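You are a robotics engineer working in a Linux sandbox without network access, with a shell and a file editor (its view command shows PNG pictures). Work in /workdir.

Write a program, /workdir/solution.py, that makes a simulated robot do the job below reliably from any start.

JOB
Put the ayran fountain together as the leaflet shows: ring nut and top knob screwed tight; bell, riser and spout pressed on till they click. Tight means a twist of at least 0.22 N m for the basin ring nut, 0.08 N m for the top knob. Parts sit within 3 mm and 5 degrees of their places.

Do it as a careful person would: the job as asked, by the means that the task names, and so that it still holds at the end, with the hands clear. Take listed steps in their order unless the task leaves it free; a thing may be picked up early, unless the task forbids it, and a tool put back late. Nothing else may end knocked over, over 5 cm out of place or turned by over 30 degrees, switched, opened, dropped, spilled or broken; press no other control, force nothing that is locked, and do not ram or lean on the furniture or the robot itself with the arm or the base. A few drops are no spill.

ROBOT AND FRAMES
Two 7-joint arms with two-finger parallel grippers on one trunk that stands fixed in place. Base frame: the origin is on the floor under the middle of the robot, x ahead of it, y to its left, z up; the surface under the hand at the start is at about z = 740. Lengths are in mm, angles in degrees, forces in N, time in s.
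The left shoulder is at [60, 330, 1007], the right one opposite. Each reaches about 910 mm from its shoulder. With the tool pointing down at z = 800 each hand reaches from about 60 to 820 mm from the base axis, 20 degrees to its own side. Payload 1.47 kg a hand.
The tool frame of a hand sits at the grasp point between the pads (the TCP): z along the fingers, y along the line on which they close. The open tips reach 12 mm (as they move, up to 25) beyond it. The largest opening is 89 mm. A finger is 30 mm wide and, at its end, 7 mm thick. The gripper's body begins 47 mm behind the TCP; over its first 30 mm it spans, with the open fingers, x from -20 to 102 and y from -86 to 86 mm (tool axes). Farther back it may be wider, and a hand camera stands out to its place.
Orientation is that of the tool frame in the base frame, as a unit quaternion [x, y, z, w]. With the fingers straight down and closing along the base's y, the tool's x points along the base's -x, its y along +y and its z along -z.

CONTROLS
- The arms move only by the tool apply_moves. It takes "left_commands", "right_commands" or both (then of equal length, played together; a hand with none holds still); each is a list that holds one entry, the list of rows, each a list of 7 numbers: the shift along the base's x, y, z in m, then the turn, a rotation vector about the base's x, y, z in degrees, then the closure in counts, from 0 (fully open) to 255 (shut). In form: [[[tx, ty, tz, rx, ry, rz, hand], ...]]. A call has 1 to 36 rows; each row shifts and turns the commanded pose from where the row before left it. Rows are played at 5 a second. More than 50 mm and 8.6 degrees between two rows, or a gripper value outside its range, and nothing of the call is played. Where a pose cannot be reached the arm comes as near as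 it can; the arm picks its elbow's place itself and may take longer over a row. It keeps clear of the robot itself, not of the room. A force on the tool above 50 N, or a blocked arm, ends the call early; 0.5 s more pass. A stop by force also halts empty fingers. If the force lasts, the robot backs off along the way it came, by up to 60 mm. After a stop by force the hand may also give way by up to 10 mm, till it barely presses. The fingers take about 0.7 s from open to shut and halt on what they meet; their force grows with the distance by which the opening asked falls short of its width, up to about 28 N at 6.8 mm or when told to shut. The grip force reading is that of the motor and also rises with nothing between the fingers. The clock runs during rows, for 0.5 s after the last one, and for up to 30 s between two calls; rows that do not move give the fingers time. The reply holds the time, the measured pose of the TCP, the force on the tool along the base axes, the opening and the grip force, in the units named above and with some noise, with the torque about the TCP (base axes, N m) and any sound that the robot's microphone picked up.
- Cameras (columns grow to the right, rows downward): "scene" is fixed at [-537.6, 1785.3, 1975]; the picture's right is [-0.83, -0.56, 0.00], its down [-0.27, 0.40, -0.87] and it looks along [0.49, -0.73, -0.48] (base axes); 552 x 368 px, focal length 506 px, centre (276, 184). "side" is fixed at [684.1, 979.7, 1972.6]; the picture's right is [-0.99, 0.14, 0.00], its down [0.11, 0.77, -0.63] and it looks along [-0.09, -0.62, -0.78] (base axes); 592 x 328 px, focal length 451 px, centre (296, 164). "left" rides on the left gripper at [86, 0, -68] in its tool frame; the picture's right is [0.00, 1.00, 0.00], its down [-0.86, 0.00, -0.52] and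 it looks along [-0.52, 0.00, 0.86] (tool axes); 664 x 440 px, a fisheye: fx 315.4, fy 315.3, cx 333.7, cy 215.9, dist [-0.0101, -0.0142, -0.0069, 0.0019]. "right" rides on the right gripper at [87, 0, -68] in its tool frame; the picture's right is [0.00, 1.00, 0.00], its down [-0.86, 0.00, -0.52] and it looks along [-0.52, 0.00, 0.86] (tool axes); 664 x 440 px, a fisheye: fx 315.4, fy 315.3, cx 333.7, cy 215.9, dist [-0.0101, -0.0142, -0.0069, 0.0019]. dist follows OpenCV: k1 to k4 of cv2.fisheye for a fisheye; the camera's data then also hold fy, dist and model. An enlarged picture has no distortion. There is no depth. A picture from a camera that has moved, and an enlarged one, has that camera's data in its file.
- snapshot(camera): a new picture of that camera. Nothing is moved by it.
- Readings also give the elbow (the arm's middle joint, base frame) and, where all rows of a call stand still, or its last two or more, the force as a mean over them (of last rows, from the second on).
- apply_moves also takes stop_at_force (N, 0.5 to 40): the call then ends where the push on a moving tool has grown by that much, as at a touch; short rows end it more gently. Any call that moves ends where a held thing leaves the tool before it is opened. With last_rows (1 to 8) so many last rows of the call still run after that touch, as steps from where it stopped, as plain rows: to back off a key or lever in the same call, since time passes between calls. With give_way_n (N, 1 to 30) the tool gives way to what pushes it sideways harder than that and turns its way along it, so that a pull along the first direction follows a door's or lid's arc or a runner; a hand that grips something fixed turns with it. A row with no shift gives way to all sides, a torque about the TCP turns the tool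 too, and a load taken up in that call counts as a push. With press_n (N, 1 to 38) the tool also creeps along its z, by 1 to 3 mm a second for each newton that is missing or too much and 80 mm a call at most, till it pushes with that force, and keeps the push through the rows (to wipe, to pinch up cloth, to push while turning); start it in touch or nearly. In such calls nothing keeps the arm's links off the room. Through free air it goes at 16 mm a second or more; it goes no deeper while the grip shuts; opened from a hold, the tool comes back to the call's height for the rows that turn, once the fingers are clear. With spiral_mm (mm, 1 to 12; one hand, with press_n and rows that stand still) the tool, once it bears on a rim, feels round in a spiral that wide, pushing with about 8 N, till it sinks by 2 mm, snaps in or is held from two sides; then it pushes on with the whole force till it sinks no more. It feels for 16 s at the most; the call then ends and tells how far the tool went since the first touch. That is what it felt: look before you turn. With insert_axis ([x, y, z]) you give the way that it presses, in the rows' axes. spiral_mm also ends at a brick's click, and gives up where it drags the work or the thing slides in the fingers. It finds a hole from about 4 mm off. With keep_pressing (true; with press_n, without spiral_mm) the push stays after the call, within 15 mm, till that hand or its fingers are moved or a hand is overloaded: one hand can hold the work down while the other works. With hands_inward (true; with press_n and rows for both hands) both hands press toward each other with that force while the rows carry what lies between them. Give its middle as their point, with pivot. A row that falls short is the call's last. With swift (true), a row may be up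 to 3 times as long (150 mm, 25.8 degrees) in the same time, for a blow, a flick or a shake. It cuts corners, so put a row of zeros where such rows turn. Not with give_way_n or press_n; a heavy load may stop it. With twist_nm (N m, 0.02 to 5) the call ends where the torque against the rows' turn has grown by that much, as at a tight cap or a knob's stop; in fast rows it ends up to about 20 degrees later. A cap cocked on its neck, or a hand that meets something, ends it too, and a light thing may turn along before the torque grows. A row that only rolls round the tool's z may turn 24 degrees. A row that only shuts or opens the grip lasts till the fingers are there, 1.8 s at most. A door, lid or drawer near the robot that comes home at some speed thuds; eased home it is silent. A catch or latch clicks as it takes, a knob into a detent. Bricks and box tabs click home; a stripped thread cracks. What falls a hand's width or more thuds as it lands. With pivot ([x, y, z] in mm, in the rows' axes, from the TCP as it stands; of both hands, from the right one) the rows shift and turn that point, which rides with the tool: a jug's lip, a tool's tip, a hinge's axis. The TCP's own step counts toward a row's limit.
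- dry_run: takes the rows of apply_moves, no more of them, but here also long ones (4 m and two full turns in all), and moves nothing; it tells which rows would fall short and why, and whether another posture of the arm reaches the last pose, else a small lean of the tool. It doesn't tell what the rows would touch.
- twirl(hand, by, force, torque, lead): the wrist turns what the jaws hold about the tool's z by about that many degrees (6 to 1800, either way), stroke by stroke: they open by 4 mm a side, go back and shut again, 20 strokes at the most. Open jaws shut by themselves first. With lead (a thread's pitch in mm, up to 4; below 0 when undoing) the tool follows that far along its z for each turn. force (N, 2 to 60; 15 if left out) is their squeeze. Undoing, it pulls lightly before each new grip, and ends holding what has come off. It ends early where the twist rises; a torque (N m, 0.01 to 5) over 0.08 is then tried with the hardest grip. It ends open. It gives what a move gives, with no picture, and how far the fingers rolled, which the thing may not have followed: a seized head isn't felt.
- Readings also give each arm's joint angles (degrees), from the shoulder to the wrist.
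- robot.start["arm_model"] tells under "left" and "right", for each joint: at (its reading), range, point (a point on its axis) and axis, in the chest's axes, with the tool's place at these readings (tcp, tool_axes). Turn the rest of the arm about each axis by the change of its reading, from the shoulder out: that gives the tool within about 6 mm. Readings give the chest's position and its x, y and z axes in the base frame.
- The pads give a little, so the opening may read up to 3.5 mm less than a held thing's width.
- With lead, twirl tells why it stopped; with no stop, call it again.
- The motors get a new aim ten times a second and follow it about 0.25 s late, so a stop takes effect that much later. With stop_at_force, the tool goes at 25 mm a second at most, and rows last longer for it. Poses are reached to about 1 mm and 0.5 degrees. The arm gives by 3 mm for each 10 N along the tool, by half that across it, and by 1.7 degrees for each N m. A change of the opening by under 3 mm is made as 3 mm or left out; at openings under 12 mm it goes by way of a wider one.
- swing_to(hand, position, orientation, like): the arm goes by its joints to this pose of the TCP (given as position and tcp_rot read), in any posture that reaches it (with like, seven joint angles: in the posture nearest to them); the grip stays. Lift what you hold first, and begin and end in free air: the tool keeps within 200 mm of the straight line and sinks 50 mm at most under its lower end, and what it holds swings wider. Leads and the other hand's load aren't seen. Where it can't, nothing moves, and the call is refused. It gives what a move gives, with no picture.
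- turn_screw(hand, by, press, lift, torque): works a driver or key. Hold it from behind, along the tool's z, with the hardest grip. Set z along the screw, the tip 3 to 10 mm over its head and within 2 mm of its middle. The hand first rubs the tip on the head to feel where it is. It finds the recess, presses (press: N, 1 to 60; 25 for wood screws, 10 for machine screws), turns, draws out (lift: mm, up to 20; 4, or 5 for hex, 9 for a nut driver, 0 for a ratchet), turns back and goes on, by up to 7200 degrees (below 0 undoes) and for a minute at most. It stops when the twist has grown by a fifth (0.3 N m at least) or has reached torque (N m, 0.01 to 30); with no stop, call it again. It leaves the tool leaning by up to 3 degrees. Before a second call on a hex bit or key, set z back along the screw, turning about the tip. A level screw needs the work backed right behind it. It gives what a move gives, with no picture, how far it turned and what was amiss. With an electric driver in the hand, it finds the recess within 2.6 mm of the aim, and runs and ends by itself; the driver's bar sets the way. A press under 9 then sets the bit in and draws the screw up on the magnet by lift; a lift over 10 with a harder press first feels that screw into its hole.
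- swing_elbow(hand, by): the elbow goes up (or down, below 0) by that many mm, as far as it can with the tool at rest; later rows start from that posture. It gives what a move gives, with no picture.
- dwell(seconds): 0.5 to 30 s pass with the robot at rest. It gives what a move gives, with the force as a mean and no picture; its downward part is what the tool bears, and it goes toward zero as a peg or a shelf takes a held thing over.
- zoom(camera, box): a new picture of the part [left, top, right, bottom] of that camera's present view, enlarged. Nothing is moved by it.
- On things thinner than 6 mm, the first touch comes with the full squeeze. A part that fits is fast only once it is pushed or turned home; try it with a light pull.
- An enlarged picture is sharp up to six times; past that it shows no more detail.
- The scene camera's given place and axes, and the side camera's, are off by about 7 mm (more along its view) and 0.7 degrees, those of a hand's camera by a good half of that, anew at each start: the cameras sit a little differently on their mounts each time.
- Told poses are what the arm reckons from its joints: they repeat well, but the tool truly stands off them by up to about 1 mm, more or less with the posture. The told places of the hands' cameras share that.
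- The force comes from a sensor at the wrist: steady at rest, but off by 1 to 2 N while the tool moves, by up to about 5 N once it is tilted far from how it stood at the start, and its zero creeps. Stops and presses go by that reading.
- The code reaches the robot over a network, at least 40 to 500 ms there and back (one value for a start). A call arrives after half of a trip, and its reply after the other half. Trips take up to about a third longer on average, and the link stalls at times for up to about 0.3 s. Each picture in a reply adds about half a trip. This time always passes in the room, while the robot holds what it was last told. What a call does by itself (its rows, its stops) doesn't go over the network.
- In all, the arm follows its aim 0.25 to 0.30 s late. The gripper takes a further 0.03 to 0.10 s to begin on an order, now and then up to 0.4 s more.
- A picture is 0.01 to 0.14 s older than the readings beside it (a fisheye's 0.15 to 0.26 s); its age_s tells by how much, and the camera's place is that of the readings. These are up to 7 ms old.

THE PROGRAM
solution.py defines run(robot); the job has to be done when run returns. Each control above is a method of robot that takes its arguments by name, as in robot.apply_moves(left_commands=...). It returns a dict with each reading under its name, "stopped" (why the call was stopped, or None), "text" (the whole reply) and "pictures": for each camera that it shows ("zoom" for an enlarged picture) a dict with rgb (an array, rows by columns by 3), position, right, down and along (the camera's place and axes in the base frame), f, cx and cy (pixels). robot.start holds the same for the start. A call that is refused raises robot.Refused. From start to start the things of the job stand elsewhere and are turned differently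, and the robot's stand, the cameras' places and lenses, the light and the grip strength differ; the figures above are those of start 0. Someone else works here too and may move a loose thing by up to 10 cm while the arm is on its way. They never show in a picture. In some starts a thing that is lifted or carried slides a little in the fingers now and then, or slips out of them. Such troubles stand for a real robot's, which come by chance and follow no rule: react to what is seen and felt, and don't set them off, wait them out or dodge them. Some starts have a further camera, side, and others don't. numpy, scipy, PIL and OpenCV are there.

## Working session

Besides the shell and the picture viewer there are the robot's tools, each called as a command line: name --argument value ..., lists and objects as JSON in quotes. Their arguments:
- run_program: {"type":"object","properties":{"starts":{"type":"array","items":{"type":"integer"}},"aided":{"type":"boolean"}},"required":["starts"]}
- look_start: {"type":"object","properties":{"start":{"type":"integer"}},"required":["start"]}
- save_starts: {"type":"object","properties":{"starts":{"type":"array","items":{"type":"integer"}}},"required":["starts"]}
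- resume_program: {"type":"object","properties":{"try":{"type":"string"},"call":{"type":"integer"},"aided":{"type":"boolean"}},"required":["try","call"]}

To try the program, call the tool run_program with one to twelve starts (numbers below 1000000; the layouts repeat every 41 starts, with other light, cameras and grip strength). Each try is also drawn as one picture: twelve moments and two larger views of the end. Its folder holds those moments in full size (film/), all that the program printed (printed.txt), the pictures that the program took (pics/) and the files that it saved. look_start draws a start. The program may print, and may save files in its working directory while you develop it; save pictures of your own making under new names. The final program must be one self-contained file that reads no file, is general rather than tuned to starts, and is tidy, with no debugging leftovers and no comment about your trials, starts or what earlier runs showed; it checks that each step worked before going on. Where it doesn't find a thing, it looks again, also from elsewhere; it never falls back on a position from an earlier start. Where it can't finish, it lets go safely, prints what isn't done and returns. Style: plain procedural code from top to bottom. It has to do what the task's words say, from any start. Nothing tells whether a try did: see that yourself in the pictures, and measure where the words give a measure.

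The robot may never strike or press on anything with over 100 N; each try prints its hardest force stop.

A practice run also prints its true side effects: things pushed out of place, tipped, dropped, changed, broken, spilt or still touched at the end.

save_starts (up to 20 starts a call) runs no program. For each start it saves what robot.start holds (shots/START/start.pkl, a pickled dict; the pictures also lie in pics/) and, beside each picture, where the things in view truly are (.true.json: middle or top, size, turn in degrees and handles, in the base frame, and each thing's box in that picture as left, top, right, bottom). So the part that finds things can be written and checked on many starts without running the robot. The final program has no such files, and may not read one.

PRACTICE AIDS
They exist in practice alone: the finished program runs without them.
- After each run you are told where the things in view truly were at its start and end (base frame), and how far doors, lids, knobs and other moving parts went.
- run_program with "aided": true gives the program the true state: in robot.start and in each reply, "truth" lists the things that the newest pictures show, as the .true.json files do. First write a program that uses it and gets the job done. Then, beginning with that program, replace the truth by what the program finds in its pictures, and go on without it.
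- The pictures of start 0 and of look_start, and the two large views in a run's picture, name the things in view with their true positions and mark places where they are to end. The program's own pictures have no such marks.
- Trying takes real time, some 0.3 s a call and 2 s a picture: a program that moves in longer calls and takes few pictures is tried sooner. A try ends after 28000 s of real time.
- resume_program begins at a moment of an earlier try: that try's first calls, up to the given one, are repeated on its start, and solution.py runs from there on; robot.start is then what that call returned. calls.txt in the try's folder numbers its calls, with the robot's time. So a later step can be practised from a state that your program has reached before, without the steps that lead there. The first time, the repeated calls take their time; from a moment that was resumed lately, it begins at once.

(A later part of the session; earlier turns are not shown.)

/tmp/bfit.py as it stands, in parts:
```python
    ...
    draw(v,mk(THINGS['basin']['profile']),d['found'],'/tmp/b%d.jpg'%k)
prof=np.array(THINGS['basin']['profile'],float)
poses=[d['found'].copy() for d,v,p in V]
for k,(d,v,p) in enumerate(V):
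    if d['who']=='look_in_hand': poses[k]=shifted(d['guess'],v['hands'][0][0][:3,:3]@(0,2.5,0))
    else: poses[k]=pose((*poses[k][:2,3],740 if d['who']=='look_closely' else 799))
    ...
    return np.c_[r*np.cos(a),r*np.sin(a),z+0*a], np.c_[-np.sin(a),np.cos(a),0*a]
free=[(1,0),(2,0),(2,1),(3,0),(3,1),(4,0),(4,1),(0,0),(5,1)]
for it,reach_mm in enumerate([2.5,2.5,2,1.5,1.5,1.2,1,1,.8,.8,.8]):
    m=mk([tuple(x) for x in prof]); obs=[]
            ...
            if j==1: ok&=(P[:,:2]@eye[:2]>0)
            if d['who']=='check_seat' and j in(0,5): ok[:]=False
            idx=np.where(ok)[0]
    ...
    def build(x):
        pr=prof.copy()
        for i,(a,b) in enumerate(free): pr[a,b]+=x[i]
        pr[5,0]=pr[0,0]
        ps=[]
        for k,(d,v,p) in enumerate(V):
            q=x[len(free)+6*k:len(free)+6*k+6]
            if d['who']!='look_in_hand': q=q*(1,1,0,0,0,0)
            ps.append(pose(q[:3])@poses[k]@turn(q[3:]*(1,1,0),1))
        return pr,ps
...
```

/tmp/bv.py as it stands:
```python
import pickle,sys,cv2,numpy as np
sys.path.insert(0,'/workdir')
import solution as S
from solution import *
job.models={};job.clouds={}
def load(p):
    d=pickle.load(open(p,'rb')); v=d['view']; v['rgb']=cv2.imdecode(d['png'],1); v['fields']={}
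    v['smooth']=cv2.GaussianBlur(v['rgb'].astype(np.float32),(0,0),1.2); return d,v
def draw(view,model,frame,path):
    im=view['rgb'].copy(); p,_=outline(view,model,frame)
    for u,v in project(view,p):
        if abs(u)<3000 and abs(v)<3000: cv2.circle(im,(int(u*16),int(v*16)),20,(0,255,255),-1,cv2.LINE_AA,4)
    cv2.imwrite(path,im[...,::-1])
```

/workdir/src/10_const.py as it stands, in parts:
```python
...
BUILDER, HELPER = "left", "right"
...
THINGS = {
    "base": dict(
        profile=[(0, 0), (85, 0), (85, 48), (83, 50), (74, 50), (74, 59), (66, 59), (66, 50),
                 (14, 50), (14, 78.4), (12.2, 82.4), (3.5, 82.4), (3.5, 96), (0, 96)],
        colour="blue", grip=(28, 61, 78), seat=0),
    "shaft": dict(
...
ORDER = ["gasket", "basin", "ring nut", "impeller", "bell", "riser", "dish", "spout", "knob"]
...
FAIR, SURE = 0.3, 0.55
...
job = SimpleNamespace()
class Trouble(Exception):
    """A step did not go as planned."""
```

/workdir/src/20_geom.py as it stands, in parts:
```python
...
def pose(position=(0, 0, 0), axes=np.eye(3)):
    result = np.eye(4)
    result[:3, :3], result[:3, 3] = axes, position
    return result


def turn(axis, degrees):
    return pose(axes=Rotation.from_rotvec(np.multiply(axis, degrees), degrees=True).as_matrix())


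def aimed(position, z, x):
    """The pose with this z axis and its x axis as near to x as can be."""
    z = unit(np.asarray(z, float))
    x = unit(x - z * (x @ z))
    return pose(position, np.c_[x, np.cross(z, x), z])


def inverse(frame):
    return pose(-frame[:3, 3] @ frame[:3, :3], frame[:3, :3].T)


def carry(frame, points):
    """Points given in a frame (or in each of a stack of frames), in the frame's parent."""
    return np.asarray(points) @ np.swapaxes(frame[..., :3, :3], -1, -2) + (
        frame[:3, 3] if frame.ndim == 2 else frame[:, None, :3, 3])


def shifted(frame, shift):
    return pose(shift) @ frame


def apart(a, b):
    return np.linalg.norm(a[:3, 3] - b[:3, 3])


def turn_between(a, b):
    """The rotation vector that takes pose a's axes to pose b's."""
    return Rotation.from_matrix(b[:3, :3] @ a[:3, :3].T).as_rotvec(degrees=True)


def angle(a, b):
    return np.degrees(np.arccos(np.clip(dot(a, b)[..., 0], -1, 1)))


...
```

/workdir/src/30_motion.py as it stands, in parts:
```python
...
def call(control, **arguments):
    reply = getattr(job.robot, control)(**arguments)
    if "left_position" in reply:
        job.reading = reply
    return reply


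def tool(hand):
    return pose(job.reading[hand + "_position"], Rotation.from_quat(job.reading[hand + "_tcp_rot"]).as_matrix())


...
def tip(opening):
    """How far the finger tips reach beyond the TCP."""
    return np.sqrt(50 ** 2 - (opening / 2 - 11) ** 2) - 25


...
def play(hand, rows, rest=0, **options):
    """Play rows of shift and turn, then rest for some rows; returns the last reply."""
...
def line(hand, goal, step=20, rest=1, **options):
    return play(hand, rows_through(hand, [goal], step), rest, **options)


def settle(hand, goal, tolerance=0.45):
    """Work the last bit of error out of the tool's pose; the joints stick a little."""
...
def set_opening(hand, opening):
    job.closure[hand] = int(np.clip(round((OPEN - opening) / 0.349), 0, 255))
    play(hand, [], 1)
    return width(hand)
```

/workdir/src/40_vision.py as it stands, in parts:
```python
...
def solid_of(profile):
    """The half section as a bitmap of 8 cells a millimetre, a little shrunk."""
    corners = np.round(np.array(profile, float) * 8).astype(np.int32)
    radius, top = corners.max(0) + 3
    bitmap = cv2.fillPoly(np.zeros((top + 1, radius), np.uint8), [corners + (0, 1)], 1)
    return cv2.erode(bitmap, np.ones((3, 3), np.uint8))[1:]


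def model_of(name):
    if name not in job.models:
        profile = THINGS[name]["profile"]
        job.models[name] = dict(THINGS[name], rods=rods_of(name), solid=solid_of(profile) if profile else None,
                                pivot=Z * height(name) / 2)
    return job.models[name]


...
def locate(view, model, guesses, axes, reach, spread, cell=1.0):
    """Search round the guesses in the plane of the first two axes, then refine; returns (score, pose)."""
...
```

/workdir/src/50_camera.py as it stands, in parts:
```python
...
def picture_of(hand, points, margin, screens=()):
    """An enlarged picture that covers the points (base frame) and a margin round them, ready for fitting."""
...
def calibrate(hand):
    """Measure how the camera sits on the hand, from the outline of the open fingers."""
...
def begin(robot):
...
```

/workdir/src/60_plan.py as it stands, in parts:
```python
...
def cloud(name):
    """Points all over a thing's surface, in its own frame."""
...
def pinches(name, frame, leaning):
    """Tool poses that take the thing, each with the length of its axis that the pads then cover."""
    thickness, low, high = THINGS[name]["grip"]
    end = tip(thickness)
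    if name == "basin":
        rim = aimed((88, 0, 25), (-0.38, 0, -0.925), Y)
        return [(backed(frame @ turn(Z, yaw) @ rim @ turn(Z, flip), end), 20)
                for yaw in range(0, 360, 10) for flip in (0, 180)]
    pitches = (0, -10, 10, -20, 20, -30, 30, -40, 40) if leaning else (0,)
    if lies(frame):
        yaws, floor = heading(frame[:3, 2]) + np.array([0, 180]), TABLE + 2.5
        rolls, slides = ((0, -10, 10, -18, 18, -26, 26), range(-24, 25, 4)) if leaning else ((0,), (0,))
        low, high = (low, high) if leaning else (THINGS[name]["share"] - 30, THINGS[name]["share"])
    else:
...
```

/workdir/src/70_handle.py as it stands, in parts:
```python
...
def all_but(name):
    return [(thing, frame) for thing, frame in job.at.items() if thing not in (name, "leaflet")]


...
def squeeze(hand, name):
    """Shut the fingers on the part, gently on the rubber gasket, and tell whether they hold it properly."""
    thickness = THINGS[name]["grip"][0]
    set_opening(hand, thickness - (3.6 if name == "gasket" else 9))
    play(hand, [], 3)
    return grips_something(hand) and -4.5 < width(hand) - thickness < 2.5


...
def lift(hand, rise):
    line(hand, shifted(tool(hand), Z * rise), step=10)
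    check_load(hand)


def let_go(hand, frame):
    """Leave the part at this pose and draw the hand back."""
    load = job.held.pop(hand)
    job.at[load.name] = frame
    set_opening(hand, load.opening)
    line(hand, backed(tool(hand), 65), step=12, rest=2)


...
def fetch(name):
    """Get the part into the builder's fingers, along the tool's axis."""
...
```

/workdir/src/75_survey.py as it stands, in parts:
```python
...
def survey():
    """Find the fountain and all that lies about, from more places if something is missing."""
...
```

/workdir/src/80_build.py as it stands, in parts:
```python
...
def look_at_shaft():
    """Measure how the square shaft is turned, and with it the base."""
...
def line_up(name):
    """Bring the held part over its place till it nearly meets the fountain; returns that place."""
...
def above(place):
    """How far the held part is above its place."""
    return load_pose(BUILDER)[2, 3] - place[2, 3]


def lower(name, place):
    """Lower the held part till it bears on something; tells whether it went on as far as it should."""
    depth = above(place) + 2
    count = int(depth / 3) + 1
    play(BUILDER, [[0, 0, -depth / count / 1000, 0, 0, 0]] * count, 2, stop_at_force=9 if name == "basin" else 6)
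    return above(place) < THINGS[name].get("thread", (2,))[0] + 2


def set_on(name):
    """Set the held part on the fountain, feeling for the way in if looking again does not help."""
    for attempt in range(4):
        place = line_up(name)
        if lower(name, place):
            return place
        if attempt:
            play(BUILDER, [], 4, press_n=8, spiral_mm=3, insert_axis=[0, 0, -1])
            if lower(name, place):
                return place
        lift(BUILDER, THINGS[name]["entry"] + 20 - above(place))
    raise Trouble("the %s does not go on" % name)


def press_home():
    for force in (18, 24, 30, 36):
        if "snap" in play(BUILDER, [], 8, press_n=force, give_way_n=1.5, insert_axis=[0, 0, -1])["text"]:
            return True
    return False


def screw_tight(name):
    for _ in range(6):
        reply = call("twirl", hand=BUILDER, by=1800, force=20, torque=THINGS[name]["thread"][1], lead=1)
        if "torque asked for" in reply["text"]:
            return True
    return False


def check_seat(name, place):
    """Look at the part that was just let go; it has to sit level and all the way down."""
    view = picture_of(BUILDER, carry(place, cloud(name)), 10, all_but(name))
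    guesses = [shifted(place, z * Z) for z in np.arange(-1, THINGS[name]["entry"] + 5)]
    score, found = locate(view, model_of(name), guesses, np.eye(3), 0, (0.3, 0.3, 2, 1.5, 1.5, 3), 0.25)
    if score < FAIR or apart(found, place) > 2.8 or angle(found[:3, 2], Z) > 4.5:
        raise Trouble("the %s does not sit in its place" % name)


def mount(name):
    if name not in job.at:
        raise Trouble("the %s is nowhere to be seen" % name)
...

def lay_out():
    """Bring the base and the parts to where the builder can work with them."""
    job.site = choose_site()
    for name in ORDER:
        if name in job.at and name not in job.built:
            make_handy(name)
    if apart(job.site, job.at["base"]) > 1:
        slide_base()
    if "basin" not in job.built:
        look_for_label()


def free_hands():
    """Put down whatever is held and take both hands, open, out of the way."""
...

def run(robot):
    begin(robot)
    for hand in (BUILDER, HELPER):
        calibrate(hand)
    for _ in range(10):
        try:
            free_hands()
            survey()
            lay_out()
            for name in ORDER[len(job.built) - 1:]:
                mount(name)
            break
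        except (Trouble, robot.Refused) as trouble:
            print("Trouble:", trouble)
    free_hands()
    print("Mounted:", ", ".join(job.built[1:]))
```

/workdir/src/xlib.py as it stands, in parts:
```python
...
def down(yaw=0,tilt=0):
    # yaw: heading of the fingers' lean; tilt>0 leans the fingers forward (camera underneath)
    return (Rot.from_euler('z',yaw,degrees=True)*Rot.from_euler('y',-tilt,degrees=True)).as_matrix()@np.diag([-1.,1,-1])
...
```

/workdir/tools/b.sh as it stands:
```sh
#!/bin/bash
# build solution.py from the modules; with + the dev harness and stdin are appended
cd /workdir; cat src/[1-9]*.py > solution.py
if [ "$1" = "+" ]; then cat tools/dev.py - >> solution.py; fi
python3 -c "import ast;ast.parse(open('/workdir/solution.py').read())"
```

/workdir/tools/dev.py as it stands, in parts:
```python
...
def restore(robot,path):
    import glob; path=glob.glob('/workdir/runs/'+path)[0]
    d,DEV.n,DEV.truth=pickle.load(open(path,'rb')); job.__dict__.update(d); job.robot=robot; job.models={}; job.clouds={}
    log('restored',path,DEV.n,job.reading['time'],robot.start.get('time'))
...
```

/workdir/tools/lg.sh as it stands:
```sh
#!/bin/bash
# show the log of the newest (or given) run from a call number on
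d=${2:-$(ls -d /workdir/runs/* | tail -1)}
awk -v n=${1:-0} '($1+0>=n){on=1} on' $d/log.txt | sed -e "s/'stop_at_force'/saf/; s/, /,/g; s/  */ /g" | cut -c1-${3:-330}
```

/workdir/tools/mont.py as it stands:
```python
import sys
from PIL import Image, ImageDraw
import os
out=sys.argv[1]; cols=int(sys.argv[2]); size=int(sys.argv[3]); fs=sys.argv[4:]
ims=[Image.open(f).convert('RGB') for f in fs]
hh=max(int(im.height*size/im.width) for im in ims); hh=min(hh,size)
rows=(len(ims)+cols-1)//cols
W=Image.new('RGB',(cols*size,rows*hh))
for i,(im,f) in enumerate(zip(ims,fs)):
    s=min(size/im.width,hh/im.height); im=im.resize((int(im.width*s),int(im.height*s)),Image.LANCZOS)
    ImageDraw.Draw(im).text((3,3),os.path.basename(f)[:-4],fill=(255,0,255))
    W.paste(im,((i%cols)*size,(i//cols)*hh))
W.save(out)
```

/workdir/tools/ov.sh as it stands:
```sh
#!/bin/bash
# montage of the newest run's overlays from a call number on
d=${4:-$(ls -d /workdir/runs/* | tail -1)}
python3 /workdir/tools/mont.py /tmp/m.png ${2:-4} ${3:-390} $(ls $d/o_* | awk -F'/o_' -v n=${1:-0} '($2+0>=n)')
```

```bash
cd /workdir; tools/lg.sh 112 runs/024_start17 200 | sed -n '1,24p' | grep -v FIT; cat > /tmp/bt.py <<'E'
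exec(open('/tmp/bv.py').read())
def mk(prof): return dict(profile=prof,rods=[],solid=solid_of(prof),pivot=Z*30)
VV=[load(p) for p in ['/workdir/runs/024_start0/v_145_36.pkl','/workdir/runs/024_start17/v_120_35.pkl']]
for prof in [[(15, 0), (80, 0), (105.2, 59.3), (102.3, 59.8), (80.4, 4.2), (15, 2.9)],
             [(15, 0), (78.5, 0), (104.5, 59.5), (102.5, 60), (79.5, 4), (15, 3)],
             [(15, 0), (78.5, 0), (104.5, 60), (102.5, 60), (79.3, 3), (15, 3)],
             [(15, 0), (78, 0), (104.5, 59), (102.5, 59.5), (79, 3.5), (15, 3)],
             [(15, 0), (78, 0), (104.5, 58.5), (102.5, 59), (79.5, 4.5), (15, 3)],
             ]:
  for k,(d,v) in enumerate(VV):
    T=v['hands'][0][0]
    G=shifted(d['guess'],T[:3,:3]@(np.array((0,1.4,-0.57))))
    pads=T@pose(Z*(tip(5.2)-8))
    model=dict(mk(prof),pivot=carry(inverse(G),pads[:3,3]))
    guesses=[pads @ turn(Y, degrees) @ inverse(pads) @ G for degrees in (0, -2, 2, -5, 5, -10, 10, -17, 17)]
    slid = locate(v, model, guesses, T[:3,:3][:, [0, 2, 1]], 8, (3, 1.5, 0.5, 1.5, 3, 4), 0.7)
    print(k,prof[1:5],*['%.2f %s %s'%(s,(inverse(T)@F)[:3,3].round(1),(turn_between(G,F)@T[:3,:3]).round(1)) for s,F in (slid,)])
E
python3 /tmp/bt.py
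```

```text
113 t212 apply l 1 [665.1,347.4,842.5] F [0.0,0.1,0.0] T [0.0,0.0,-0.01] w 23.9 g 0.0 | 
114 t213 apply l 3 [666.5,352.9,829.2] F [0.2,-0.3,0.4] T [0.03,0.04,0.02] w 23.9 g 0.0 | 
115 t216 apply l {saf: 6} 11 [672.8,370.6,786.9] F [0.0,0.0,-0.2] T [0.01,0.0,0.0] w 23.9 g 0.0 | 
116 t216 apply l 1 [672.6,370.7,787.1] F [1.0,1.1,-0.1] T [0.03,-0.02,-0.04] w 5.2 g 26.9 | 
117 t218 apply l 3 [672.5,370.6,787.1] F [0.8,1.3,-0.1] T [0.07,0.03,-0.03] w 5.2 g 27.4 | 
118 t220 apply l 6 [672.5,370.9,831.5] F [-0.2,0.1,-4.2] T [-0.38,0.12,-0.01] w 5.2 g 27.3 | 
>> set_on basin call 118
119 t224 apply l 18 [429.8,155.9,908.8] F [0.5,0.2,-4.1] T [-0.2,0.35,0.01] w 5.2 g 27.5 | 
122 t228 apply l 13 [501.7,32.5,899.3] F [0.0,-0.1,-4.1] T [-0.2,0.36,0.01] w 5.2 g 27.2 | 
123 t230 apply l {saf: 5} 7 [502.7,33.4,877.6] F [0.0,-0.1,-4.1] T [-0.19,0.36,0.01] w 5.2 g 26.9 | 
124 t231 apply l 3 [501.9,32.4,877.4] F [0.0,0.0,-4.0] T [-0.2,0.35,0.0] w 5.2 g 27.0 | 
125 t232 apply l 3 [501.9,32.4,877.5] F [0.0,0.0,-4.0] T [-0.21,0.36,0.0] w 5.2 g 26.9 | 
126 t233 apply l 3 [502.6,33.3,878.1] F [-0.1,0.1,-4.2] T [-0.2,0.32,0.0] w 5.2 g 27.1 | 
127 t234 apply l 3 [502.5,33.3,878.1] F [-0.1,0.0,-4.0] T [-0.2,0.34,0.0] w 5.2 g 27.4 | 
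128 t236 apply l 3 [501.8,32.6,877.6] F [0.1,0.1,-4.2] T [-0.21,0.36,0.0] w 5.2 g 27.4 | 
>> lower basin call 128
129 t239 apply l {saf: 9} 12 [503.5,34.4,847.9] F [2.9,2.4,-3.2] T [-0.07,0.16,0.04] w 5.2 g 26.7 | 
ABOVE -1.9
130 t240 apply l 1 [502.4,32.3,848.1] F [0.0,0.1,0.0] T [0.0,0.01,-0.01] w 23.9 g 0.0 | 
131 t242 apply l 8 [480.5,19.2,908.4] F [0.0,0.2,0.0] T [-0.01,0.01,-0.01] w 23.9 g 0.0 | 
0 [(80, 0), (105.2, 59.3), (102.3, 59.8), (80.4, 4.2)] 0.62 [ -1.9 -71.   84.6] [-0.3  0.   0.3]
1 [(80, 0), (105.2, 59.3), (102.3, 59.8), (80.4, 4.2)] 0.62 [ -1.6 -70.7  84.2] [-0.2  0.1  0.1]
0 [(78.5, 0), (104.5, 59.5), (102.5, 60), (79.5, 4)] 0.50 [  0.2 -70.4  83.1] [-0.3  0.3  0.2]
1 [(78.5, 0), (104.5, 59.5), (102.5, 60), (79.5, 4)] 0.59 [  0.1 -70.7  83.9] [0.  0.1 0.1]
0 [(78.5, 0), (104.5, 60), (102.5, 60), (79.3, 3)] 0.42 [ -1.7 -71.1  84.9] [-0.  0. -0.]
1 [(78.5, 0), (104.5, 60), (102.5, 60), (79.3, 3)] 0.50 [  0.5 -71.1  84.3] [ 0.2 -0.  -0. ]
0 [(78, 0), (104.5, 59), (102.5, 59.5), (79, 3.5)] 0.44 [ -3.1 -71.7  86.4] [ 0.2 -1.8  0. ]
1 [(78, 0), (104.5, 59), (102.5, 59.5), (79, 3.5)] 0.56 [  0.5 -70.8  82.6] [-0.1  0.   0.2]
0 [(78, 0), (104.5, 58.5), (102.5, 59), (79.5, 4.5)] 0.44 [ -1.5 -70.8  84. ] [-0.2  0.1  0.2]
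1 [(78, 0), (104.5, 58.5), (102.5, 59), (79.5, 4.5)] 0.63 [ -0.5 -69.9  82.3] [-0.5  0.1  0.6]
```

```bash
cd /workdir; python3 - <<'E'
s=open('/tmp/bfit.py').read()
s=s.replace("prof=np.array(THINGS['basin']['profile'],float)","prof=np.array([(15,0),(79,0),(104.5,57.2),(104.5,60),(101.5,60),(80.4,4),(15,3)],float)")
s=s.replace("free=[(1,0),(2,0),(2,1),(3,0),(3,1),(4,0),(4,1),(0,0),(5,1)]","free=[(1,0),(2,0),(2,1),(3,0),(3,1),(4,0),(4,1),(5,0),(5,1),(0,0),(6,1)]")
s=s.replace("j in(0,5)","j in(0,6)").replace("pr[5,0]=pr[0,0]","pr[6,0]=pr[0,0]").replace("@(0,2.5,0))","@(0,2.5,1))").replace("[2.5,2.5,2,1.5,1.5,1.2,1,1,.8,.8,.8]","[1.5,1.2,1.2,1,1,.8,.8,.8]")
open('/tmp/bfit2.py','w').write(s)
E
python3 /tmp/bfit2.py | tail -8;python3 tools/mont.py /tmp/m.png 2 664 /tmp/b1.jpg /tmp/b2.jpg
```

```text
6 [[15.0, 0.0], [80.8, 0.0], [104.3, 54.4], [105.3, 59.2], [102.4, 59.4], [80.4, 4.1], [15.0, 2.9]] 471
7 [[15.0, 0.0], [80.8, 0.0], [104.4, 54.5], [105.3, 59.2], [102.4, 59.4], [80.4, 4.1], [15.0, 2.9]] 475
look_closely [587.7 371.4 740. ] [ -1.1 -75.5 141.3] [0. 0. 0.]
look_in_hand [575.5 245.2 859.5] [ -0.2 -69.7  81.9] [-0.9 -0.   0. ]
check_seat [654.8 128.9 799. ] [ -1.6 -72.5 146.2] [ -0.3 -14.9 -33.9]
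look_closely [705.6 463.7 740. ] [ -1.8 -75.9 141. ] [-0. -0. -0.]
look_in_hand [511.7 206.4 859.8] [ -0.5 -69.9  82.3] [-0.6 -0.2  0.1]
check_seat [586.3  86.4 799. ] [ -1.8 -72.  150. ] [ -0.  -15.4 -35.8]
```

View /tmp/m.png

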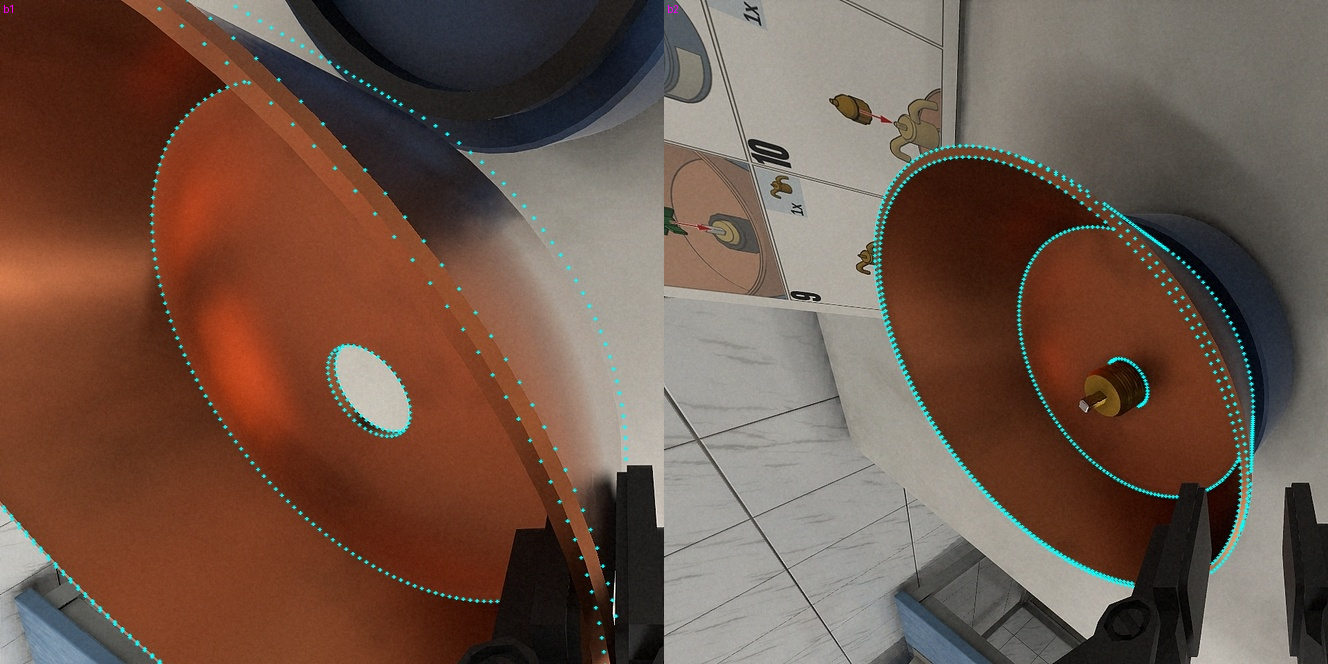

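```bash
cd /workdir; python3 - <<'E'
exec(open('/tmp/bv.py').read())
def mk(prof): return dict(profile=prof,rods=[],solid=solid_of(prof),pivot=Z*30)
VV=[load(p) for p in ['/workdir/runs/024_start0/v_145_36.pkl','/workdir/runs/024_start17/v_120_35.pkl']]
for ri in (101.0,101.4,103.6):
 for ro,zo in ((105.3,59.2),(105,58.8)):
  for rb in (79,80.5):
   prof=[(15,0),(rb,0),(ro,zo),(ri,59.5),(80.4,4.1),(15,2.9)]
   out=[]
   for k,(d,v) in enumerate(VV):
    T=v['hands'][0][0]
    G=shifted(d['guess'],T[:3,:3]@(np.array((0,2.3,0.5))))
    pads=T@pose(Z*(tip(5.2)-8))
    model=dict(mk(prof),pivot=carry(inverse(G),pads[:3,3]))
    guesses=[pads @ turn(Y, degrees) @ inverse(pads) @ G for degrees in (0, -2, 2, -5, 5)]
    kept = locate(v, model, [G], v["axes"], 0, (0.7, 0.7, 0.5, 2, 2, 2), 0.35)
    slid = locate(v, model, guesses, T[:3,:3][:, [0, 2, 1]], 8, (3, 1.5, 0.5, 1.5, 3, 4), 0.7)
    out+=['%.2f %s'%(s,(inverse(T)@F)[:3,3].round(1)) for s,F in (kept,slid,)]
   print(ri,ro,rb,*out)
E
```

```text
101.0 105.3 79 0.45 [ -0.3 -69.5  82. ] 0.61 [ -0.3 -69.9  82.7] 0.55 [ -0.3 -68.9  81.5] 0.72 [ -0.5 -69.8  82.1]
101.0 105.3 80.5 0.42 [ -0.2 -69.4  81.9] 0.50 [ -2.6 -69.7  83.3] 0.54 [ -0.3 -69.   81.5] 0.64 [ -0.4 -69.7  82.1]
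101.0 105 79 0.50 [ -0.3 -69.4  82. ] 0.58 [ -1.1 -70.4  83.5] 0.58 [ -0.2 -68.9  81.5] 0.72 [ -0.5 -69.8  82.3]
101.0 105 80.5 0.46 [ -0.3 -69.4  82. ] 0.56 [ -0.3 -69.9  82.9] 0.57 [ -0.3 -68.9  81.5] 0.61 [ -0.6 -69.8  82.4]
101.4 105.3 79 0.46 [ -0.3 -69.5  82. ] 0.53 [ -1.5 -70.3  83.8] 0.57 [ -0.2 -69.   81.5] 0.71 [ -0.5 -69.8  82.2]
101.4 105.3 80.5 0.42 [ -0.2 -69.4  81.9] 0.53 [ -0.3 -70.   83. ] 0.45 [  0.3 -68.2  81.3] 0.57 [ -0.6 -69.8  82.4]
101.4 105 79 0.47 [  0.3 -68.4  81.2] 0.60 [ -1.  -70.3  83.4] 0.59 [ -0.2 -68.9  81.4] 0.71 [ -0.6 -69.8  82.4]
101.4 105 80.5 0.45 [  0.1 -68.5  81.4] 0.54 [ -0.3 -69.9  82.9] 0.57 [ -0.2 -69.   81.5] 0.63 [ -0.5 -69.9  82.4]
103.6 105.3 79 0.45 [ -0.3 -69.7  81.9] 0.60 [ -0.3 -69.9  82.8] 0.54 [ -0.1 -68.6  81.4] 0.72 [ -0.5 -69.7  82.1]
103.6 105.3 80.5 0.41 [ -0.4 -69.7  81.8] 0.51 [ -1.8 -70.7  84.7] 0.53 [  0.  -68.6  81.5] 0.65 [ -0.4 -69.7  82. ]
103.6 105 79 0.50 [ -0.2 -69.5  81.8] 0.59 [ -0.3 -69.9  82.8] 0.56 [ -0.2 -68.9  81.6] 0.71 [ -0.5 -69.7  82. ]
103.6 105 80.5 0.43 [ -0.4 -69.8  82. ] 0.48 [ -1.7 -70.6  84.5] 0.56 [  0.  -69.2  81.7] 0.62 [ -0.4 -69.7  82. ]
```

```bash
cd /workdir; grep -hE " g (1|2)[0-9]" runs/024_start*/log.txt | awk '{h=$4; for(i=1;i<=NF;i++) if($i=="w"){printf "%s w%d g%d\n",h,$(i+1),$(i+3)}}' | sort | uniq -c | awk '$1>3{printf "%s %s %s; ",$2,$3,$4}'; echo; tools/lg.sh 175 runs/024_start0 420 | head -9; cat > /tmp/sub.py <<'E'
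def sub(f,a,b):
    s=open('/workdir/src/'+f).read(); assert s.count(a)==1,(f,s.count(a),a); open('/workdir/src/'+f,'w').write(s.replace(a,b))
def between(f,a,b,new):
    s=open('/workdir/src/'+f).read(); i=s.index(a); j=s.index(b,i) if b else len(s); open('/workdir/src/'+f,'w').write(s[:i]+new+s[j:])
E
python3 - <<'E'
exec(open('/tmp/sub.py').read())
sub('10_const.py','[(15, 0), (80, 0), (105.2, 59.3), (102.3, 59.8), (80.4, 4.2), (15, 2.9)]','[(15, 0), (79, 0), (105.3, 59.2), (101, 59.5), (80.4, 4.1), (15, 2.9)]')
sub('60_plan.py','aimed((88, 0, 25)','aimed((87, 0, 25)')
sub('70_handle.py','''    set_opening(hand, thickness - (3.6 if name == "gasket" else 9))
''','''    set_opening(hand, thickness - 3.6 if name == "gasket" else 0)
''')
between('80_build.py','def set_on(','def lay_out','''def set_on(name):
    """Set the held part on the fountain, feeling for the way in where it catches; returns its place."""
    for feeling in [dict(give_way_n=1.5), dict(spiral_mm=3)] * 2:
        place = line_up(name)
        if lower(name, place):
            return place
        play(BUILDER, [], 8, press_n=8, insert_axis=[0, 0, -1], **feeling)
        if lower(name, place):
            return place
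        lift(BUILDER, THINGS[name]["entry"] + 20 - above(place))
    raise Trouble("the %s does not go on" % name)


def press_home():
    """Press harder and harder till the part clicks; if it stays silent, try it with a light pull."""
    for force in (18, 24, 30, 36):
        if "snap" in play(BUILDER, [], 8, press_n=force, give_way_n=1.5, insert_axis=[0, 0, -1])["text"]:
            return True
    play(BUILDER, [], 4)
    return line(BUILDER, shifted(tool(BUILDER), 6 * Z), step=1.5, stop_at_force=5)["wrist_force"][2] < -3


def screw_tight(name, place):
    """Screw the part down; fingers in which it has slid first take a new grip round the thread."""
    thickness, low, _ = THINGS[name]["grip"]
    length, twist = THINGS[name]["thread"]
    grip = aimed(carry(place, Z * (length + low + 2.2 + tip(thickness))), -Z, tool(BUILDER)[:3, 0])
    if apart(tool(BUILDER), grip) > 1.5 or angle(tool(BUILDER)[:3, 2], -Z) > 1.5:
        set_opening(BUILDER, thickness + 8)
        line(BUILDER, grip, step=3, rest=2)
        settle(BUILDER, grip)
    for _ in range(6):
        if "torque asked for" in call("twirl", hand=BUILDER, by=1800, force=20, torque=twist, lead=1)["text"]:
            return True
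    return False


def check_seat(name, place):
    """Look at the part that was just let go; it has to sit level and all the way down."""
    view = picture_of(BUILDER, carry(place, cloud(name)), 10, all_but(name))
    guesses = [shifted(place, z * Z) for z in np.arange(-1, THINGS[name]["entry"] + 5)]
    score, found = locate(view, model_of(name), guesses, np.eye(3), 0, (0.3, 0.3, 2, 1.5, 1.5, 3), 0.25)
    if score < FAIR or apart(found, place) > 2.8 or angle(found[:3, 2], Z) > 4.5:
        raise Trouble("the %s does not sit in its place" % name)


def mount(name):
    if name not in job.at:
        raise Trouble("the %s is nowhere to be seen" % name)
    if name == "impeller":
        look_at_shaft()
    fetch(name)
    place = set_on(name)
    fast = press_home() if "clicks" in THINGS[name] else screw_tight(name, place) if "thread" in THINGS[name] else True
    let_go(BUILDER, place)
    check_seat(name, place)
    if not fast:
        raise Trouble("the %s is not fast" % name)
    job.built.append(name)


''')
sub('80_build.py','["wrist_force"][2] < -3','[BUILDER + "_wrist_force"][2] < -3')
between('80_build.py','def run(',None,'''def build():
    free_hands()
    survey()
    lay_out()
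    for name in ORDER[len(job.built) - 1:]:
        mount(name)


def persist(work, tries):
    """Do the work, beginning anew from how things then stand whenever a step goes wrong."""
    for _ in range(tries):
        try:
            return work()
        except (Trouble, job.robot.Refused) as trouble:
            print("Starting over:", trouble)


def run(robot):
    begin(robot)
    for hand in (BUILDER, HELPER):
        calibrate(hand)
    persist(build, 10)
    persist(free_hands, 4)
    missing = [name for name in ORDER if name not in job.built]
    print("Not mounted: " + ", ".join(missing) if missing else "The fountain is put together.")
''')
E
tools/b.sh + <<'E'
def run(robot):
    begin(robot); restore(robot,'024_start0/cp_mount_knob_326.pkl')
    mount('knob')
    free_hands()
E
```

```text
l w16 g20; l w16 g21; l w16 g23; l w23 g23; l w25 g27; l w26 g27; l w26 g28; l w27 g22; l w42 g27; l w5 g26; l w5 g27; l w51 g10; r w16 g22; r w16 g23; r w22 g22; r w24 g23; r w24 g27; r w27 g22; 
175 t394 apply l {saf: 5} 7 [654.8,128.1,853.6] F [-0.2,0.1,-0.6] T [-0.02,-0.05,0.01] w 42.4 g 27.6 | 
176 t395 apply l 3 [654.3,128.9,853.7] F [-0.1,0.0,-0.2] T [0.0,-0.03,0.01] w 42.4 g 27.8 | 
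>> lower ring nut call 176
177 t398 apply l {saf: 6} 11 [653.9,128.8,835.1] F [0.1,-0.2,0.1] T [0.03,0.0,0.02] w 42.0 g 27.8 | stopped in row 8 (left hand): TOUCH
ABOVE 5.8
178 t462 twirl l {'by': 1800,'force': 20,'torque': 0.3,'lead': 1} [654.0,128.7,831.9] F [-0.5,-0.4,-0.5] T [0.06,-0.09,0.01] w 62.8 g 0.1 | fingers rolled: 1070.0 / strokes: 7
179 t525 twirl l {'by': 1800,'force': 20,'torque': 0.3,'lead': 1} [655.5,128.6,829.5] F [-0.5,-0.1,-0.4] T [0.02,-0.08,0.0] w 61.5 g 0.0 | fingers rolled: 900.0 / strokes: 6
180 t559 twirl l {'by': 1800,'force': 20,'torque': 0.3,'lead': 1} [654.3,128.5,829.0] F [-0.7,-0.3,-0.2] T [0.06,-0.12,0.0] w 61.5 g 0.0 | fingers rolled: 182.0 / strokes: 4 / stopped: the twist at the wrist rose to the torque asked for
181 t560 apply l 1 [654.3,128.5,829.0] F [-0.3,0.0,-0.3] T [0.0,-0.05,0.0] w 61.5 g 0.0 | 
```

resume_program --try "024_start0" --call 326

```text
start 0: the program crashed; ended at 864 s after 0 calls; force stops 0; side effects: none; picture: runs/027_start0/film.png
truly, at the start (base frame, mm): fountain base middle [687.0, 117.0, 788.0], turned 91.0 degrees; basin gasket middle [430.0, -79.0, 744.0], turned -171.0 degrees; copper basin middle [588.0, 370.0, 770.0], turned -16.0 degrees; pump impeller middle [331.0, 254.0, 749.0], turned -152.0 degrees; foam dish middle [613.0, -281.0, 756.0], turned 1.0 degrees; basin ring nut middle [446.0, 58.0, 748.0], turned 100.0 degrees; pump bell middle [564.0, -170.0, 770.0], turned -60.0 degrees; riser tube middle [579.0, -55.0, 753.0], turned 21.0 degrees; twin spout middle [830.0, -232.0, 754.0], turned 92.0 degrees; top knob middle [538.0, -386.0, 751.0], turned 99.0 degrees; tube stand middle [655.0, -125.0, 751.0], turned -90.0 degrees
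truly, at the end (base frame, mm): fountain base middle [654.0, 129.0, 788.0], turned 86.0 degrees; basin gasket middle [655.0, 128.0, 794.0], turned -104.0 degrees; copper basin middle [654.0, 128.0, 829.0], turned -52.0 degrees; pump impeller middle [655.0, 128.0, 831.0], turned 175.0 degrees; foam dish middle [655.0, 128.0, 900.0], turned 84.0 degrees; basin ring nut middle [654.0, 129.0, 810.0], turned 99.0 degrees; pump bell middle [654.0, 129.0, 833.0], turned -82.0 degrees; riser tube middle [654.0, 129.0, 894.0], turned -101.0 degrees; twin spout middle [654.0, 129.0, 944.0], turned 97.0 degrees; top knob middle [538.0, -386.0, 751.0], turned 99.0 degrees; leaflet middle [954.0, 60.0, 873.0], turned -93.0 degrees; tube stand middle [655.0, -125.0, 751.0], turned -90.0 degrees
Traceback (most recent call last):
  File "solution.py", line 1458, in run
    begin(robot); restore(robot,'024_start0/cp_mount_knob_326.pkl')
    ~~~~~^^^^^^^
  File "solution.py", line 604, in begin
    job.lens[hand] = robot.start["pictures"][hand]
                     ~~~~~~~~~~~~~~~~~~~~~~~^^^^^^
KeyError: 'left'
```

```bash
cd /workdir; tools/b.sh + <<'E'
def run(robot):
    restore(robot,'024_start0/cp_mount_knob_326.pkl')
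    mount('knob')
    free_hands()
E
```

```text
(no output)
```

resume_program --try "024_start0" --call 326

```text
start 0: the program crashed; ended at 1254 s after 60 calls; force stops 0; side effects: none; picture: runs/028_start0/film.png
truly, at the start (base frame, mm): fountain base middle [687.0, 117.0, 788.0], turned 91.0 degrees; basin gasket middle [430.0, -79.0, 744.0], turned -171.0 degrees; copper basin middle [588.0, 370.0, 770.0], turned -16.0 degrees; pump impeller middle [331.0, 254.0, 749.0], turned -152.0 degrees; foam dish middle [613.0, -281.0, 756.0], turned 1.0 degrees; basin ring nut middle [446.0, 58.0, 748.0], turned 100.0 degrees; pump bell middle [564.0, -170.0, 770.0], turned -60.0 degrees; riser tube middle [579.0, -55.0, 753.0], turned 21.0 degrees; twin spout middle [830.0, -232.0, 754.0], turned 92.0 degrees; top knob middle [538.0, -386.0, 751.0], turned 99.0 degrees; tube stand middle [655.0, -125.0, 751.0], turned -90.0 degrees
truly, at the end (base frame, mm): fountain base middle [654.0, 129.0, 788.0], turned 86.0 degrees; copper basin middle [654.0, 128.0, 829.0], turned -52.0 degrees; foam dish middle [655.0, 128.0, 899.0], turned 126.0 degrees; pump bell middle [654.0, 128.0, 832.0], turned -67.0 degrees; twin spout middle [654.0, 128.0, 943.0], turned 107.0 degrees; top knob middle [654.0, 128.0, 966.0], turned -74.0 degrees; leaflet middle [954.0, 60.0, 873.0], turned -93.0 degrees; tube stand middle [655.0, -125.0, 751.0], turned -90.0 degrees
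Traceback (most recent call last):
  File "solution.py", line 1459, in run
    mount('knob')
    ~~~~~^^^^^^^^
  File "solution.py", line 1445, in g
    try: r=f(*a,**k)
           ~^^^^^^^^
  File "solution.py", line 1322, in mount
    raise Trouble("the %s is not fast" % name)
<run_path>.Trouble: the knob is not fast
```

```bash
cd /workdir; tools/lg.sh 326 "" 330 | sed 's/ T \[[^]]*\]//; s/ E \[[^]]*\]//'; tools/ov.sh 349 4 390
```

```text
327 t866 apply l 6 [650.1,130.0,1069.5] F [-0.7,0.1,0.1] w 44.7 g 0.1 J [41,40,-45,52,28,96,-90] | 
328 t868 swing l {'position': [650.1,130.0,1069.5],'orientation': [-0.664,0.748,-0.005,-0.002],'like': [18.542865697623956,28.80492671407906,0.0,51.9,0.48443153710389536,96.4,-78.24243386035741]} [649.7,130.2,1070.2] F [-0.5,-0.4,0.2] w 44.7 g 0.1 J [18,34,1,54,0,92,-78] | 
329 t873 apply l 19 [300.3,389.6,1079.3] F [-0.3,-0.3,-0.2] w 44.7 g 0.1 J [-5,-46,-6,136,-4,90,5] | 
330 t874 apply r 1 [299.9,-390.1,1079.9] F [0.1,0.4,0.2] w 43.3 g 0.0 J [-142,56,151,134,-24,98,32] | 
331 t876 apply r 2 [299.9,-390.1,1079.9] F [0.0,0.4,0.2] w 43.3 g 0.1 J [-142,56,151,134,-24,98,32] | 
332 t880 swing r {'position': [299.9,-390.1,1079.9],'orientation': [0.993,-0.121,0.001,-0.002],'like': [-14.339629475254139,-34.38707285583226,0.0,133.9,0.2419392024393355,98.0,-0.4454795034589449]} [299.4,-389.9,1080.0] F [-0.2,0.6,0.2] w 43.3 g 0.1 J [-15,-45,0,136,0,90,-1] | 
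333 t884 apply r 18 [543.8,-407.5,827.5] F [-0.2,0.8,0.6] w 43.3 g 0.2 J [-21,16,12,123,-5,42,75] | 
334 FIT look_closely ['knob'] 0.81 at [ 540.1 -400.1 750.9] moved [-1.2 -2.2 -0.3] [-0. -0. 0.1]
335 t886 apply r 1 [543.6,-407.5,827.5] F [-0.1,0.7,0.3] w 43.3 g 0.1 J [-21,15,12,123,-5,42,75] | 
336 t888 apply r 4 [541.5,-409.9,795.2] F [-0.2,0.7,0.5] w 43.3 g 0.2 J [-20,19,11,124,-6,38,76] | 
337 t890 apply r {saf: 6} 7 [541.8,-410.1,767.9] F [0.0,0.4,0.7] w 43.3 g 0.1 J [-20,22,10,125,-7,33,76] | 
338 t891 apply r 1 [541.7,-410.1,767.9] F [0.1,0.3,0.7] w 22.9 g 27.5 J [-20,22,10,125,-7,33,76] | 
339 t893 apply r 3 [541.7,-410.1,767.9] F [0.1,0.2,0.6] w 22.9 g 28.0 J [-20,22,10,125,-7,33,76] | 
340 t895 apply r 6 [541.5,-410.0,812.8] F [-0.1,0.7,-0.2] w 22.9 g 27.6 J [-20,17,11,124,-4,40,75] | 
>> hand_over knob call 340
341 t901 apply r 23 [460.0,-0.8,850.3] F [-1.4,1.2,0.6] w 22.9 g 27.2 J [-8,16,39,131,68,32,59] | 
342 FIT look_in_hand ['knob'] 0.82 at [460.2 18.1 845.6] moved [ 0. -0.2 -0. ] [ 0. 0.2 -0.3]
342 FIT look_in_hand ['knob'] 0.82 at [460.2 18.1 845.6] moved [ 0. -0.2 -0. ] [ 0. 0.2 -0.3]
343 t903 apply l 1 [300.5,389.6,1079.3] F [-0.2,0.1,-0.4] w 38.9 g 0.1 J [-5,-46,-6,136,-4,90,5] | 
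344 t907 apply l 18 [459.1,80.6,907.5] F [-2.7,0.2,-1.3] w 38.9 g 0.0 J [25,0,-8,136,64,48,-30] | 
345 FIT hand_over ['knob'] 0.80 at [459.3 18.1 845.5] moved [-0.9 0. -0.2] [ 0.1 0. -0. ]
346 t909 apply l 4 [458.3,61.1,888.3] F [-2.4,-0.2,-1.5] w 38.9 g 0.1 J [27,3,-7,136,68,46,-32] | 
347 t912 apply l {saf: 5} 7 [459.0,45.5,872.6] F [-2.8,-0.1,-1.6] w 38.9 g 0.0 J [28,6,-5,135,72,44,-34] | 
348 t913 apply l {saf: 4} 5 [458.9,40.6,867.7] F [-2.5,-0.2,-1.2] w 38.9 g 0.0 J [28,7,-5,134,73,43,-34] | 
349 t915 apply l 1 [458.9,40.6,867.8] F [-2.9,-0.2,-1.1] w 22.9 g 27.6 J [28,7,-5,134,72,44,-34] | 
350 t916 apply l 3 [458.9,40.6,867.8] F [-2.9,0.0,-1.3] w 22.9 g 27.8 J [28,7,-5,134,72,44,-34] | 
351 t918 apply r 1 [459.4,0.2,850.0] F [-1.1,1.1,0.9] w 33.6 g 0.0 J [-8,16,39,131,68,32,59] | 
352 t920 apply r 7 [459.8,-49.7,899.7] F [-0.9,1.2,0.5] w 33.6 g 0.0 J [-13,4,35,134,64,44,63] | 
353 t926 apply r 25 [300.3,-390.2,1080.4] F [0.1,0.3,0.7] w 33.6 g 0.0 J [-24,-46,6,135,4,90,-6] | 
>> set_down left call 353
354 t932 apply l 24 [472.0,2.6,812.1] F [-0.7,-0.1,-0.5] w 22.9 g 27.9 J [45,23,-7,114,4,43,5] | 
355 FIT look_in_hand ['knob'] 0.87 at [472. 2.7 779.9] moved [-0. -0.1 0.6] [ 0.1 -0. -0. ]
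355 FIT look_in_hand ['knob'] 0.87 at [471.9 2.7 779.8] moved [-0.1 -0.1 0.6] [ 0.1 0. -0. ]
356 t934 apply l 1 [472.5,2.5,802.7] F [-0.5,0.0,-0.4] w 22.9 g 28.2 J [45,24,-7,114,4,42,5] | 
357 t937 apply l {saf: 3} 12 [472.6,1.7,772.4] F [-0.2,0.2,0.3] w 22.9 g 27.9 J [46,28,-8,115,6,38,3] | stopped in row 12 (left hand): TOUCH
358 t938 apply l 1 [472.6,1.7,772.4] F [-0.6,0.1,0.2] w 38.9 g 0.1 J [46,28,-8,115,6,38,3] | 
359 t940 apply l 8 [472.7,2.3,837.1] F [-0.1,-0.5,-0.2] w 38.9 g 0.1 J [46,20,-8,114,4,46,5] | 
>> pick left knob False call 359
360 t941 apply l 1 [472.6,2.3,837.1] F [-0.1,-0.3,-0.3] w 42.8 g 0.1 J [46,20,-8,114,4,46,5] | 
361 t944 apply l 6 [472.4,1.9,827.1] F [-0.6,0.1,-0.5] w 42.8 g 0.0 J [44,21,-6,114,3,45,-8] | 
362 FIT look_closely ['knob'] 0.85 at [472.8 1.7 740.1] moved [ 0.8 -0.4 0.1] [ 0. -0. 0.]
363 t945 apply l 1 [472.4,1.9,827.1] F [-0.4,0.1,-0.3] w 42.8 g 0.1 J [44,21,-6,114,3,45,-8] | 
364 t947 apply l 4 [472.1,2.2,794.9] F [-0.4,-0.1,-0.1] w 42.8 g 0.1 J [44,25,-5,115,3,41,-9] | 
365 t949 apply l {saf: 6} 7 [473.2,1.5,767.4] F [-0.8,0.0,-0.2] w 42.8 g 0.1 J [43,28,-5,115,4,37,-9] | 
366 t950 apply l 1 [473.2,1.5,767.5] F [-0.5,0.1,-0.1] w 22.5 g 27.6 J [43,28,-5,115,4,37,-9] | 
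367 t952 apply l 3 [473.2,1.5,767.5] F [-0.4,0.1,-0.1] w 22.5 g 27.3 J [43,28,-5,115,4,37,-9] | 
368 t954 apply l 6 [472.6,1.5,812.6] F [-0.8,-0.3,-0.6] w 22.5 g 27.6 J [43,23,-5,115,3,43,-8] | 
>> set_on knob call 368
369 t958 apply l 16 [632.3,137.7,1026.9] F [-0.6,-0.3,-1.0] w 22.5 g 27.7 J [28,27,-13,72,6,82,-6] | 
370 FIT look_in_hand ['knob'] 0.74 at [631.6 138.1 999.4] moved [-0.3 -0.1 0. ] [0.1 0.1 0. ]
370 FIT look_in_hand ['knob'] 0.74 at [631.6 138.1 999.4] moved [-0.4 -0.1 0. ] [0.1 0.1 0. ]
371 FIT look_at_host ['spout'] 0.71 at [654.3 128.9 926.3] moved [-0.4 -0.1 0.3] [ 0. -0. 14.]
372 t961 apply l 4 [655.7,128.7,1014.7] F [-0.7,-0.6,-0.9] w 22.5 g 28.0 J [28,33,-15,64,9,83,-7] | 
373 t963 apply l {saf: 5} 7 [654.6,128.5,993.6] F [-0.6,-0.3,-0.9] w 22.5 g 28.5 J [29,33,-15,69,9,80,-7] | 
374 t965 apply l 3 [655.6,128.9,993.5] F [-1.1,-0.1,-0.6] w 22.5 g 28.0 J [29,33,-15,68,8,80,-7] | 
375 t966 apply l 3 [654.7,128.4,993.4] F [-0.6,-0.1,-0.8] w 22.5 g 27.6 J [29,33,-15,68,8,80,-7] | 
376 t968 apply l 3 [654.9,128.5,993.8] F [-0.4,-0.2,-0.9] w 22.5 g 28.4 J [29,33,-15,69,9,79,-7] | 
>> lower knob call 376
377 t970 apply l {saf: 6} 8 [655.1,128.6,985.6] F [-0.5,0.0,0.1] w 22.5 g 27.8 J [29,33,-15,70,9,78,-7] | stopped in row 7 (left hand): TOUCH
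ABOVE 6.1
378 t976 twirl l {'by': 1800,'force': 20,'torque': 0.12,'lead': 1} [655.1,129.8,984.9] F [-0.1,-0.6,-1.9] w 22.1 g 27.7 J [10,32,13,70,-7,78,-159] | heard: pop / fingers rolled: 160.0 / strokes: 2 / stopped: it has come off its thread and is still held
379 t989 twirl l {'by': 1800,'force': 20,'torque': 0.12,'lead': 1} [654.4,128.8,984.4] F [-0.3,-0.3,-0.5] w 22.1 g 27.7 J [17,32,3,70,-1,78,-42] | fingers rolled: 60.0 / strokes: 1 / stopped: it has come off its thread and is still held
380 t1051 twirl l {'by': 1800,'force': 20,'torque': 0.12,'lead': 1} [652.3,128.9,981.7] F [-0.7,0.3,-0.3] w 34.4 g 0.0 J [-2,34,30,71,-17,78,-154] | fingers rolled: 1020.0 / strokes: 7
381 t1121 twirl l {'by': 1800,'force': 20,'torque': 0.12,'lead': 1} [652.9,129.0,980.5] F [-0.3,-0.1,-0.1] w 34.0 g 0.2 J [-2,36,33,69,-19,80,-163] | fingers rolled: 1090.0 / strokes: 7
382 t1189 twirl l {'by': 1800,'force': 20,'torque': 0.12,'lead': 1} [654.1,126.6,980.8] F [-0.6,-0.2,2.2] w 35.3 g 1.1 J [-1,37,33,67,-20,82,-162] | fingers rolled: 1080.0 / strokes: 7
383 t1249 twirl l {'by': 1800,'force': 20,'torque': 0.12,'lead': 1} [655.2,125.2,981.8] F [-0.6,0.0,-0.1] w 34.9 g 0.1 J [-1,38,32,67,-20,82,-162] | fingers rolled: 900.0 / strokes: 6
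384 t1251 apply l 1 [655.2,125.2,981.8] F [-0.7,-0.2,-0.3] w 42.8 g 0.0 J [-1,38,32,67,-20,82,-162] | 
385 t1253 apply l 8 [655.0,123.8,1046.1] F [-0.8,0.1,-0.2] w 42.8 g 0.1 J [4,40,32,52,-20,94,-163] | 
>> check_seat knob call 385
386 FIT check_seat ['knob'] 0.34 at [654.1 127.8 952. ] moved [-0.2 -1.1 -7. ] [-0.4 -0.2 -0. ]
!! mount Trouble the knob is not fast
```

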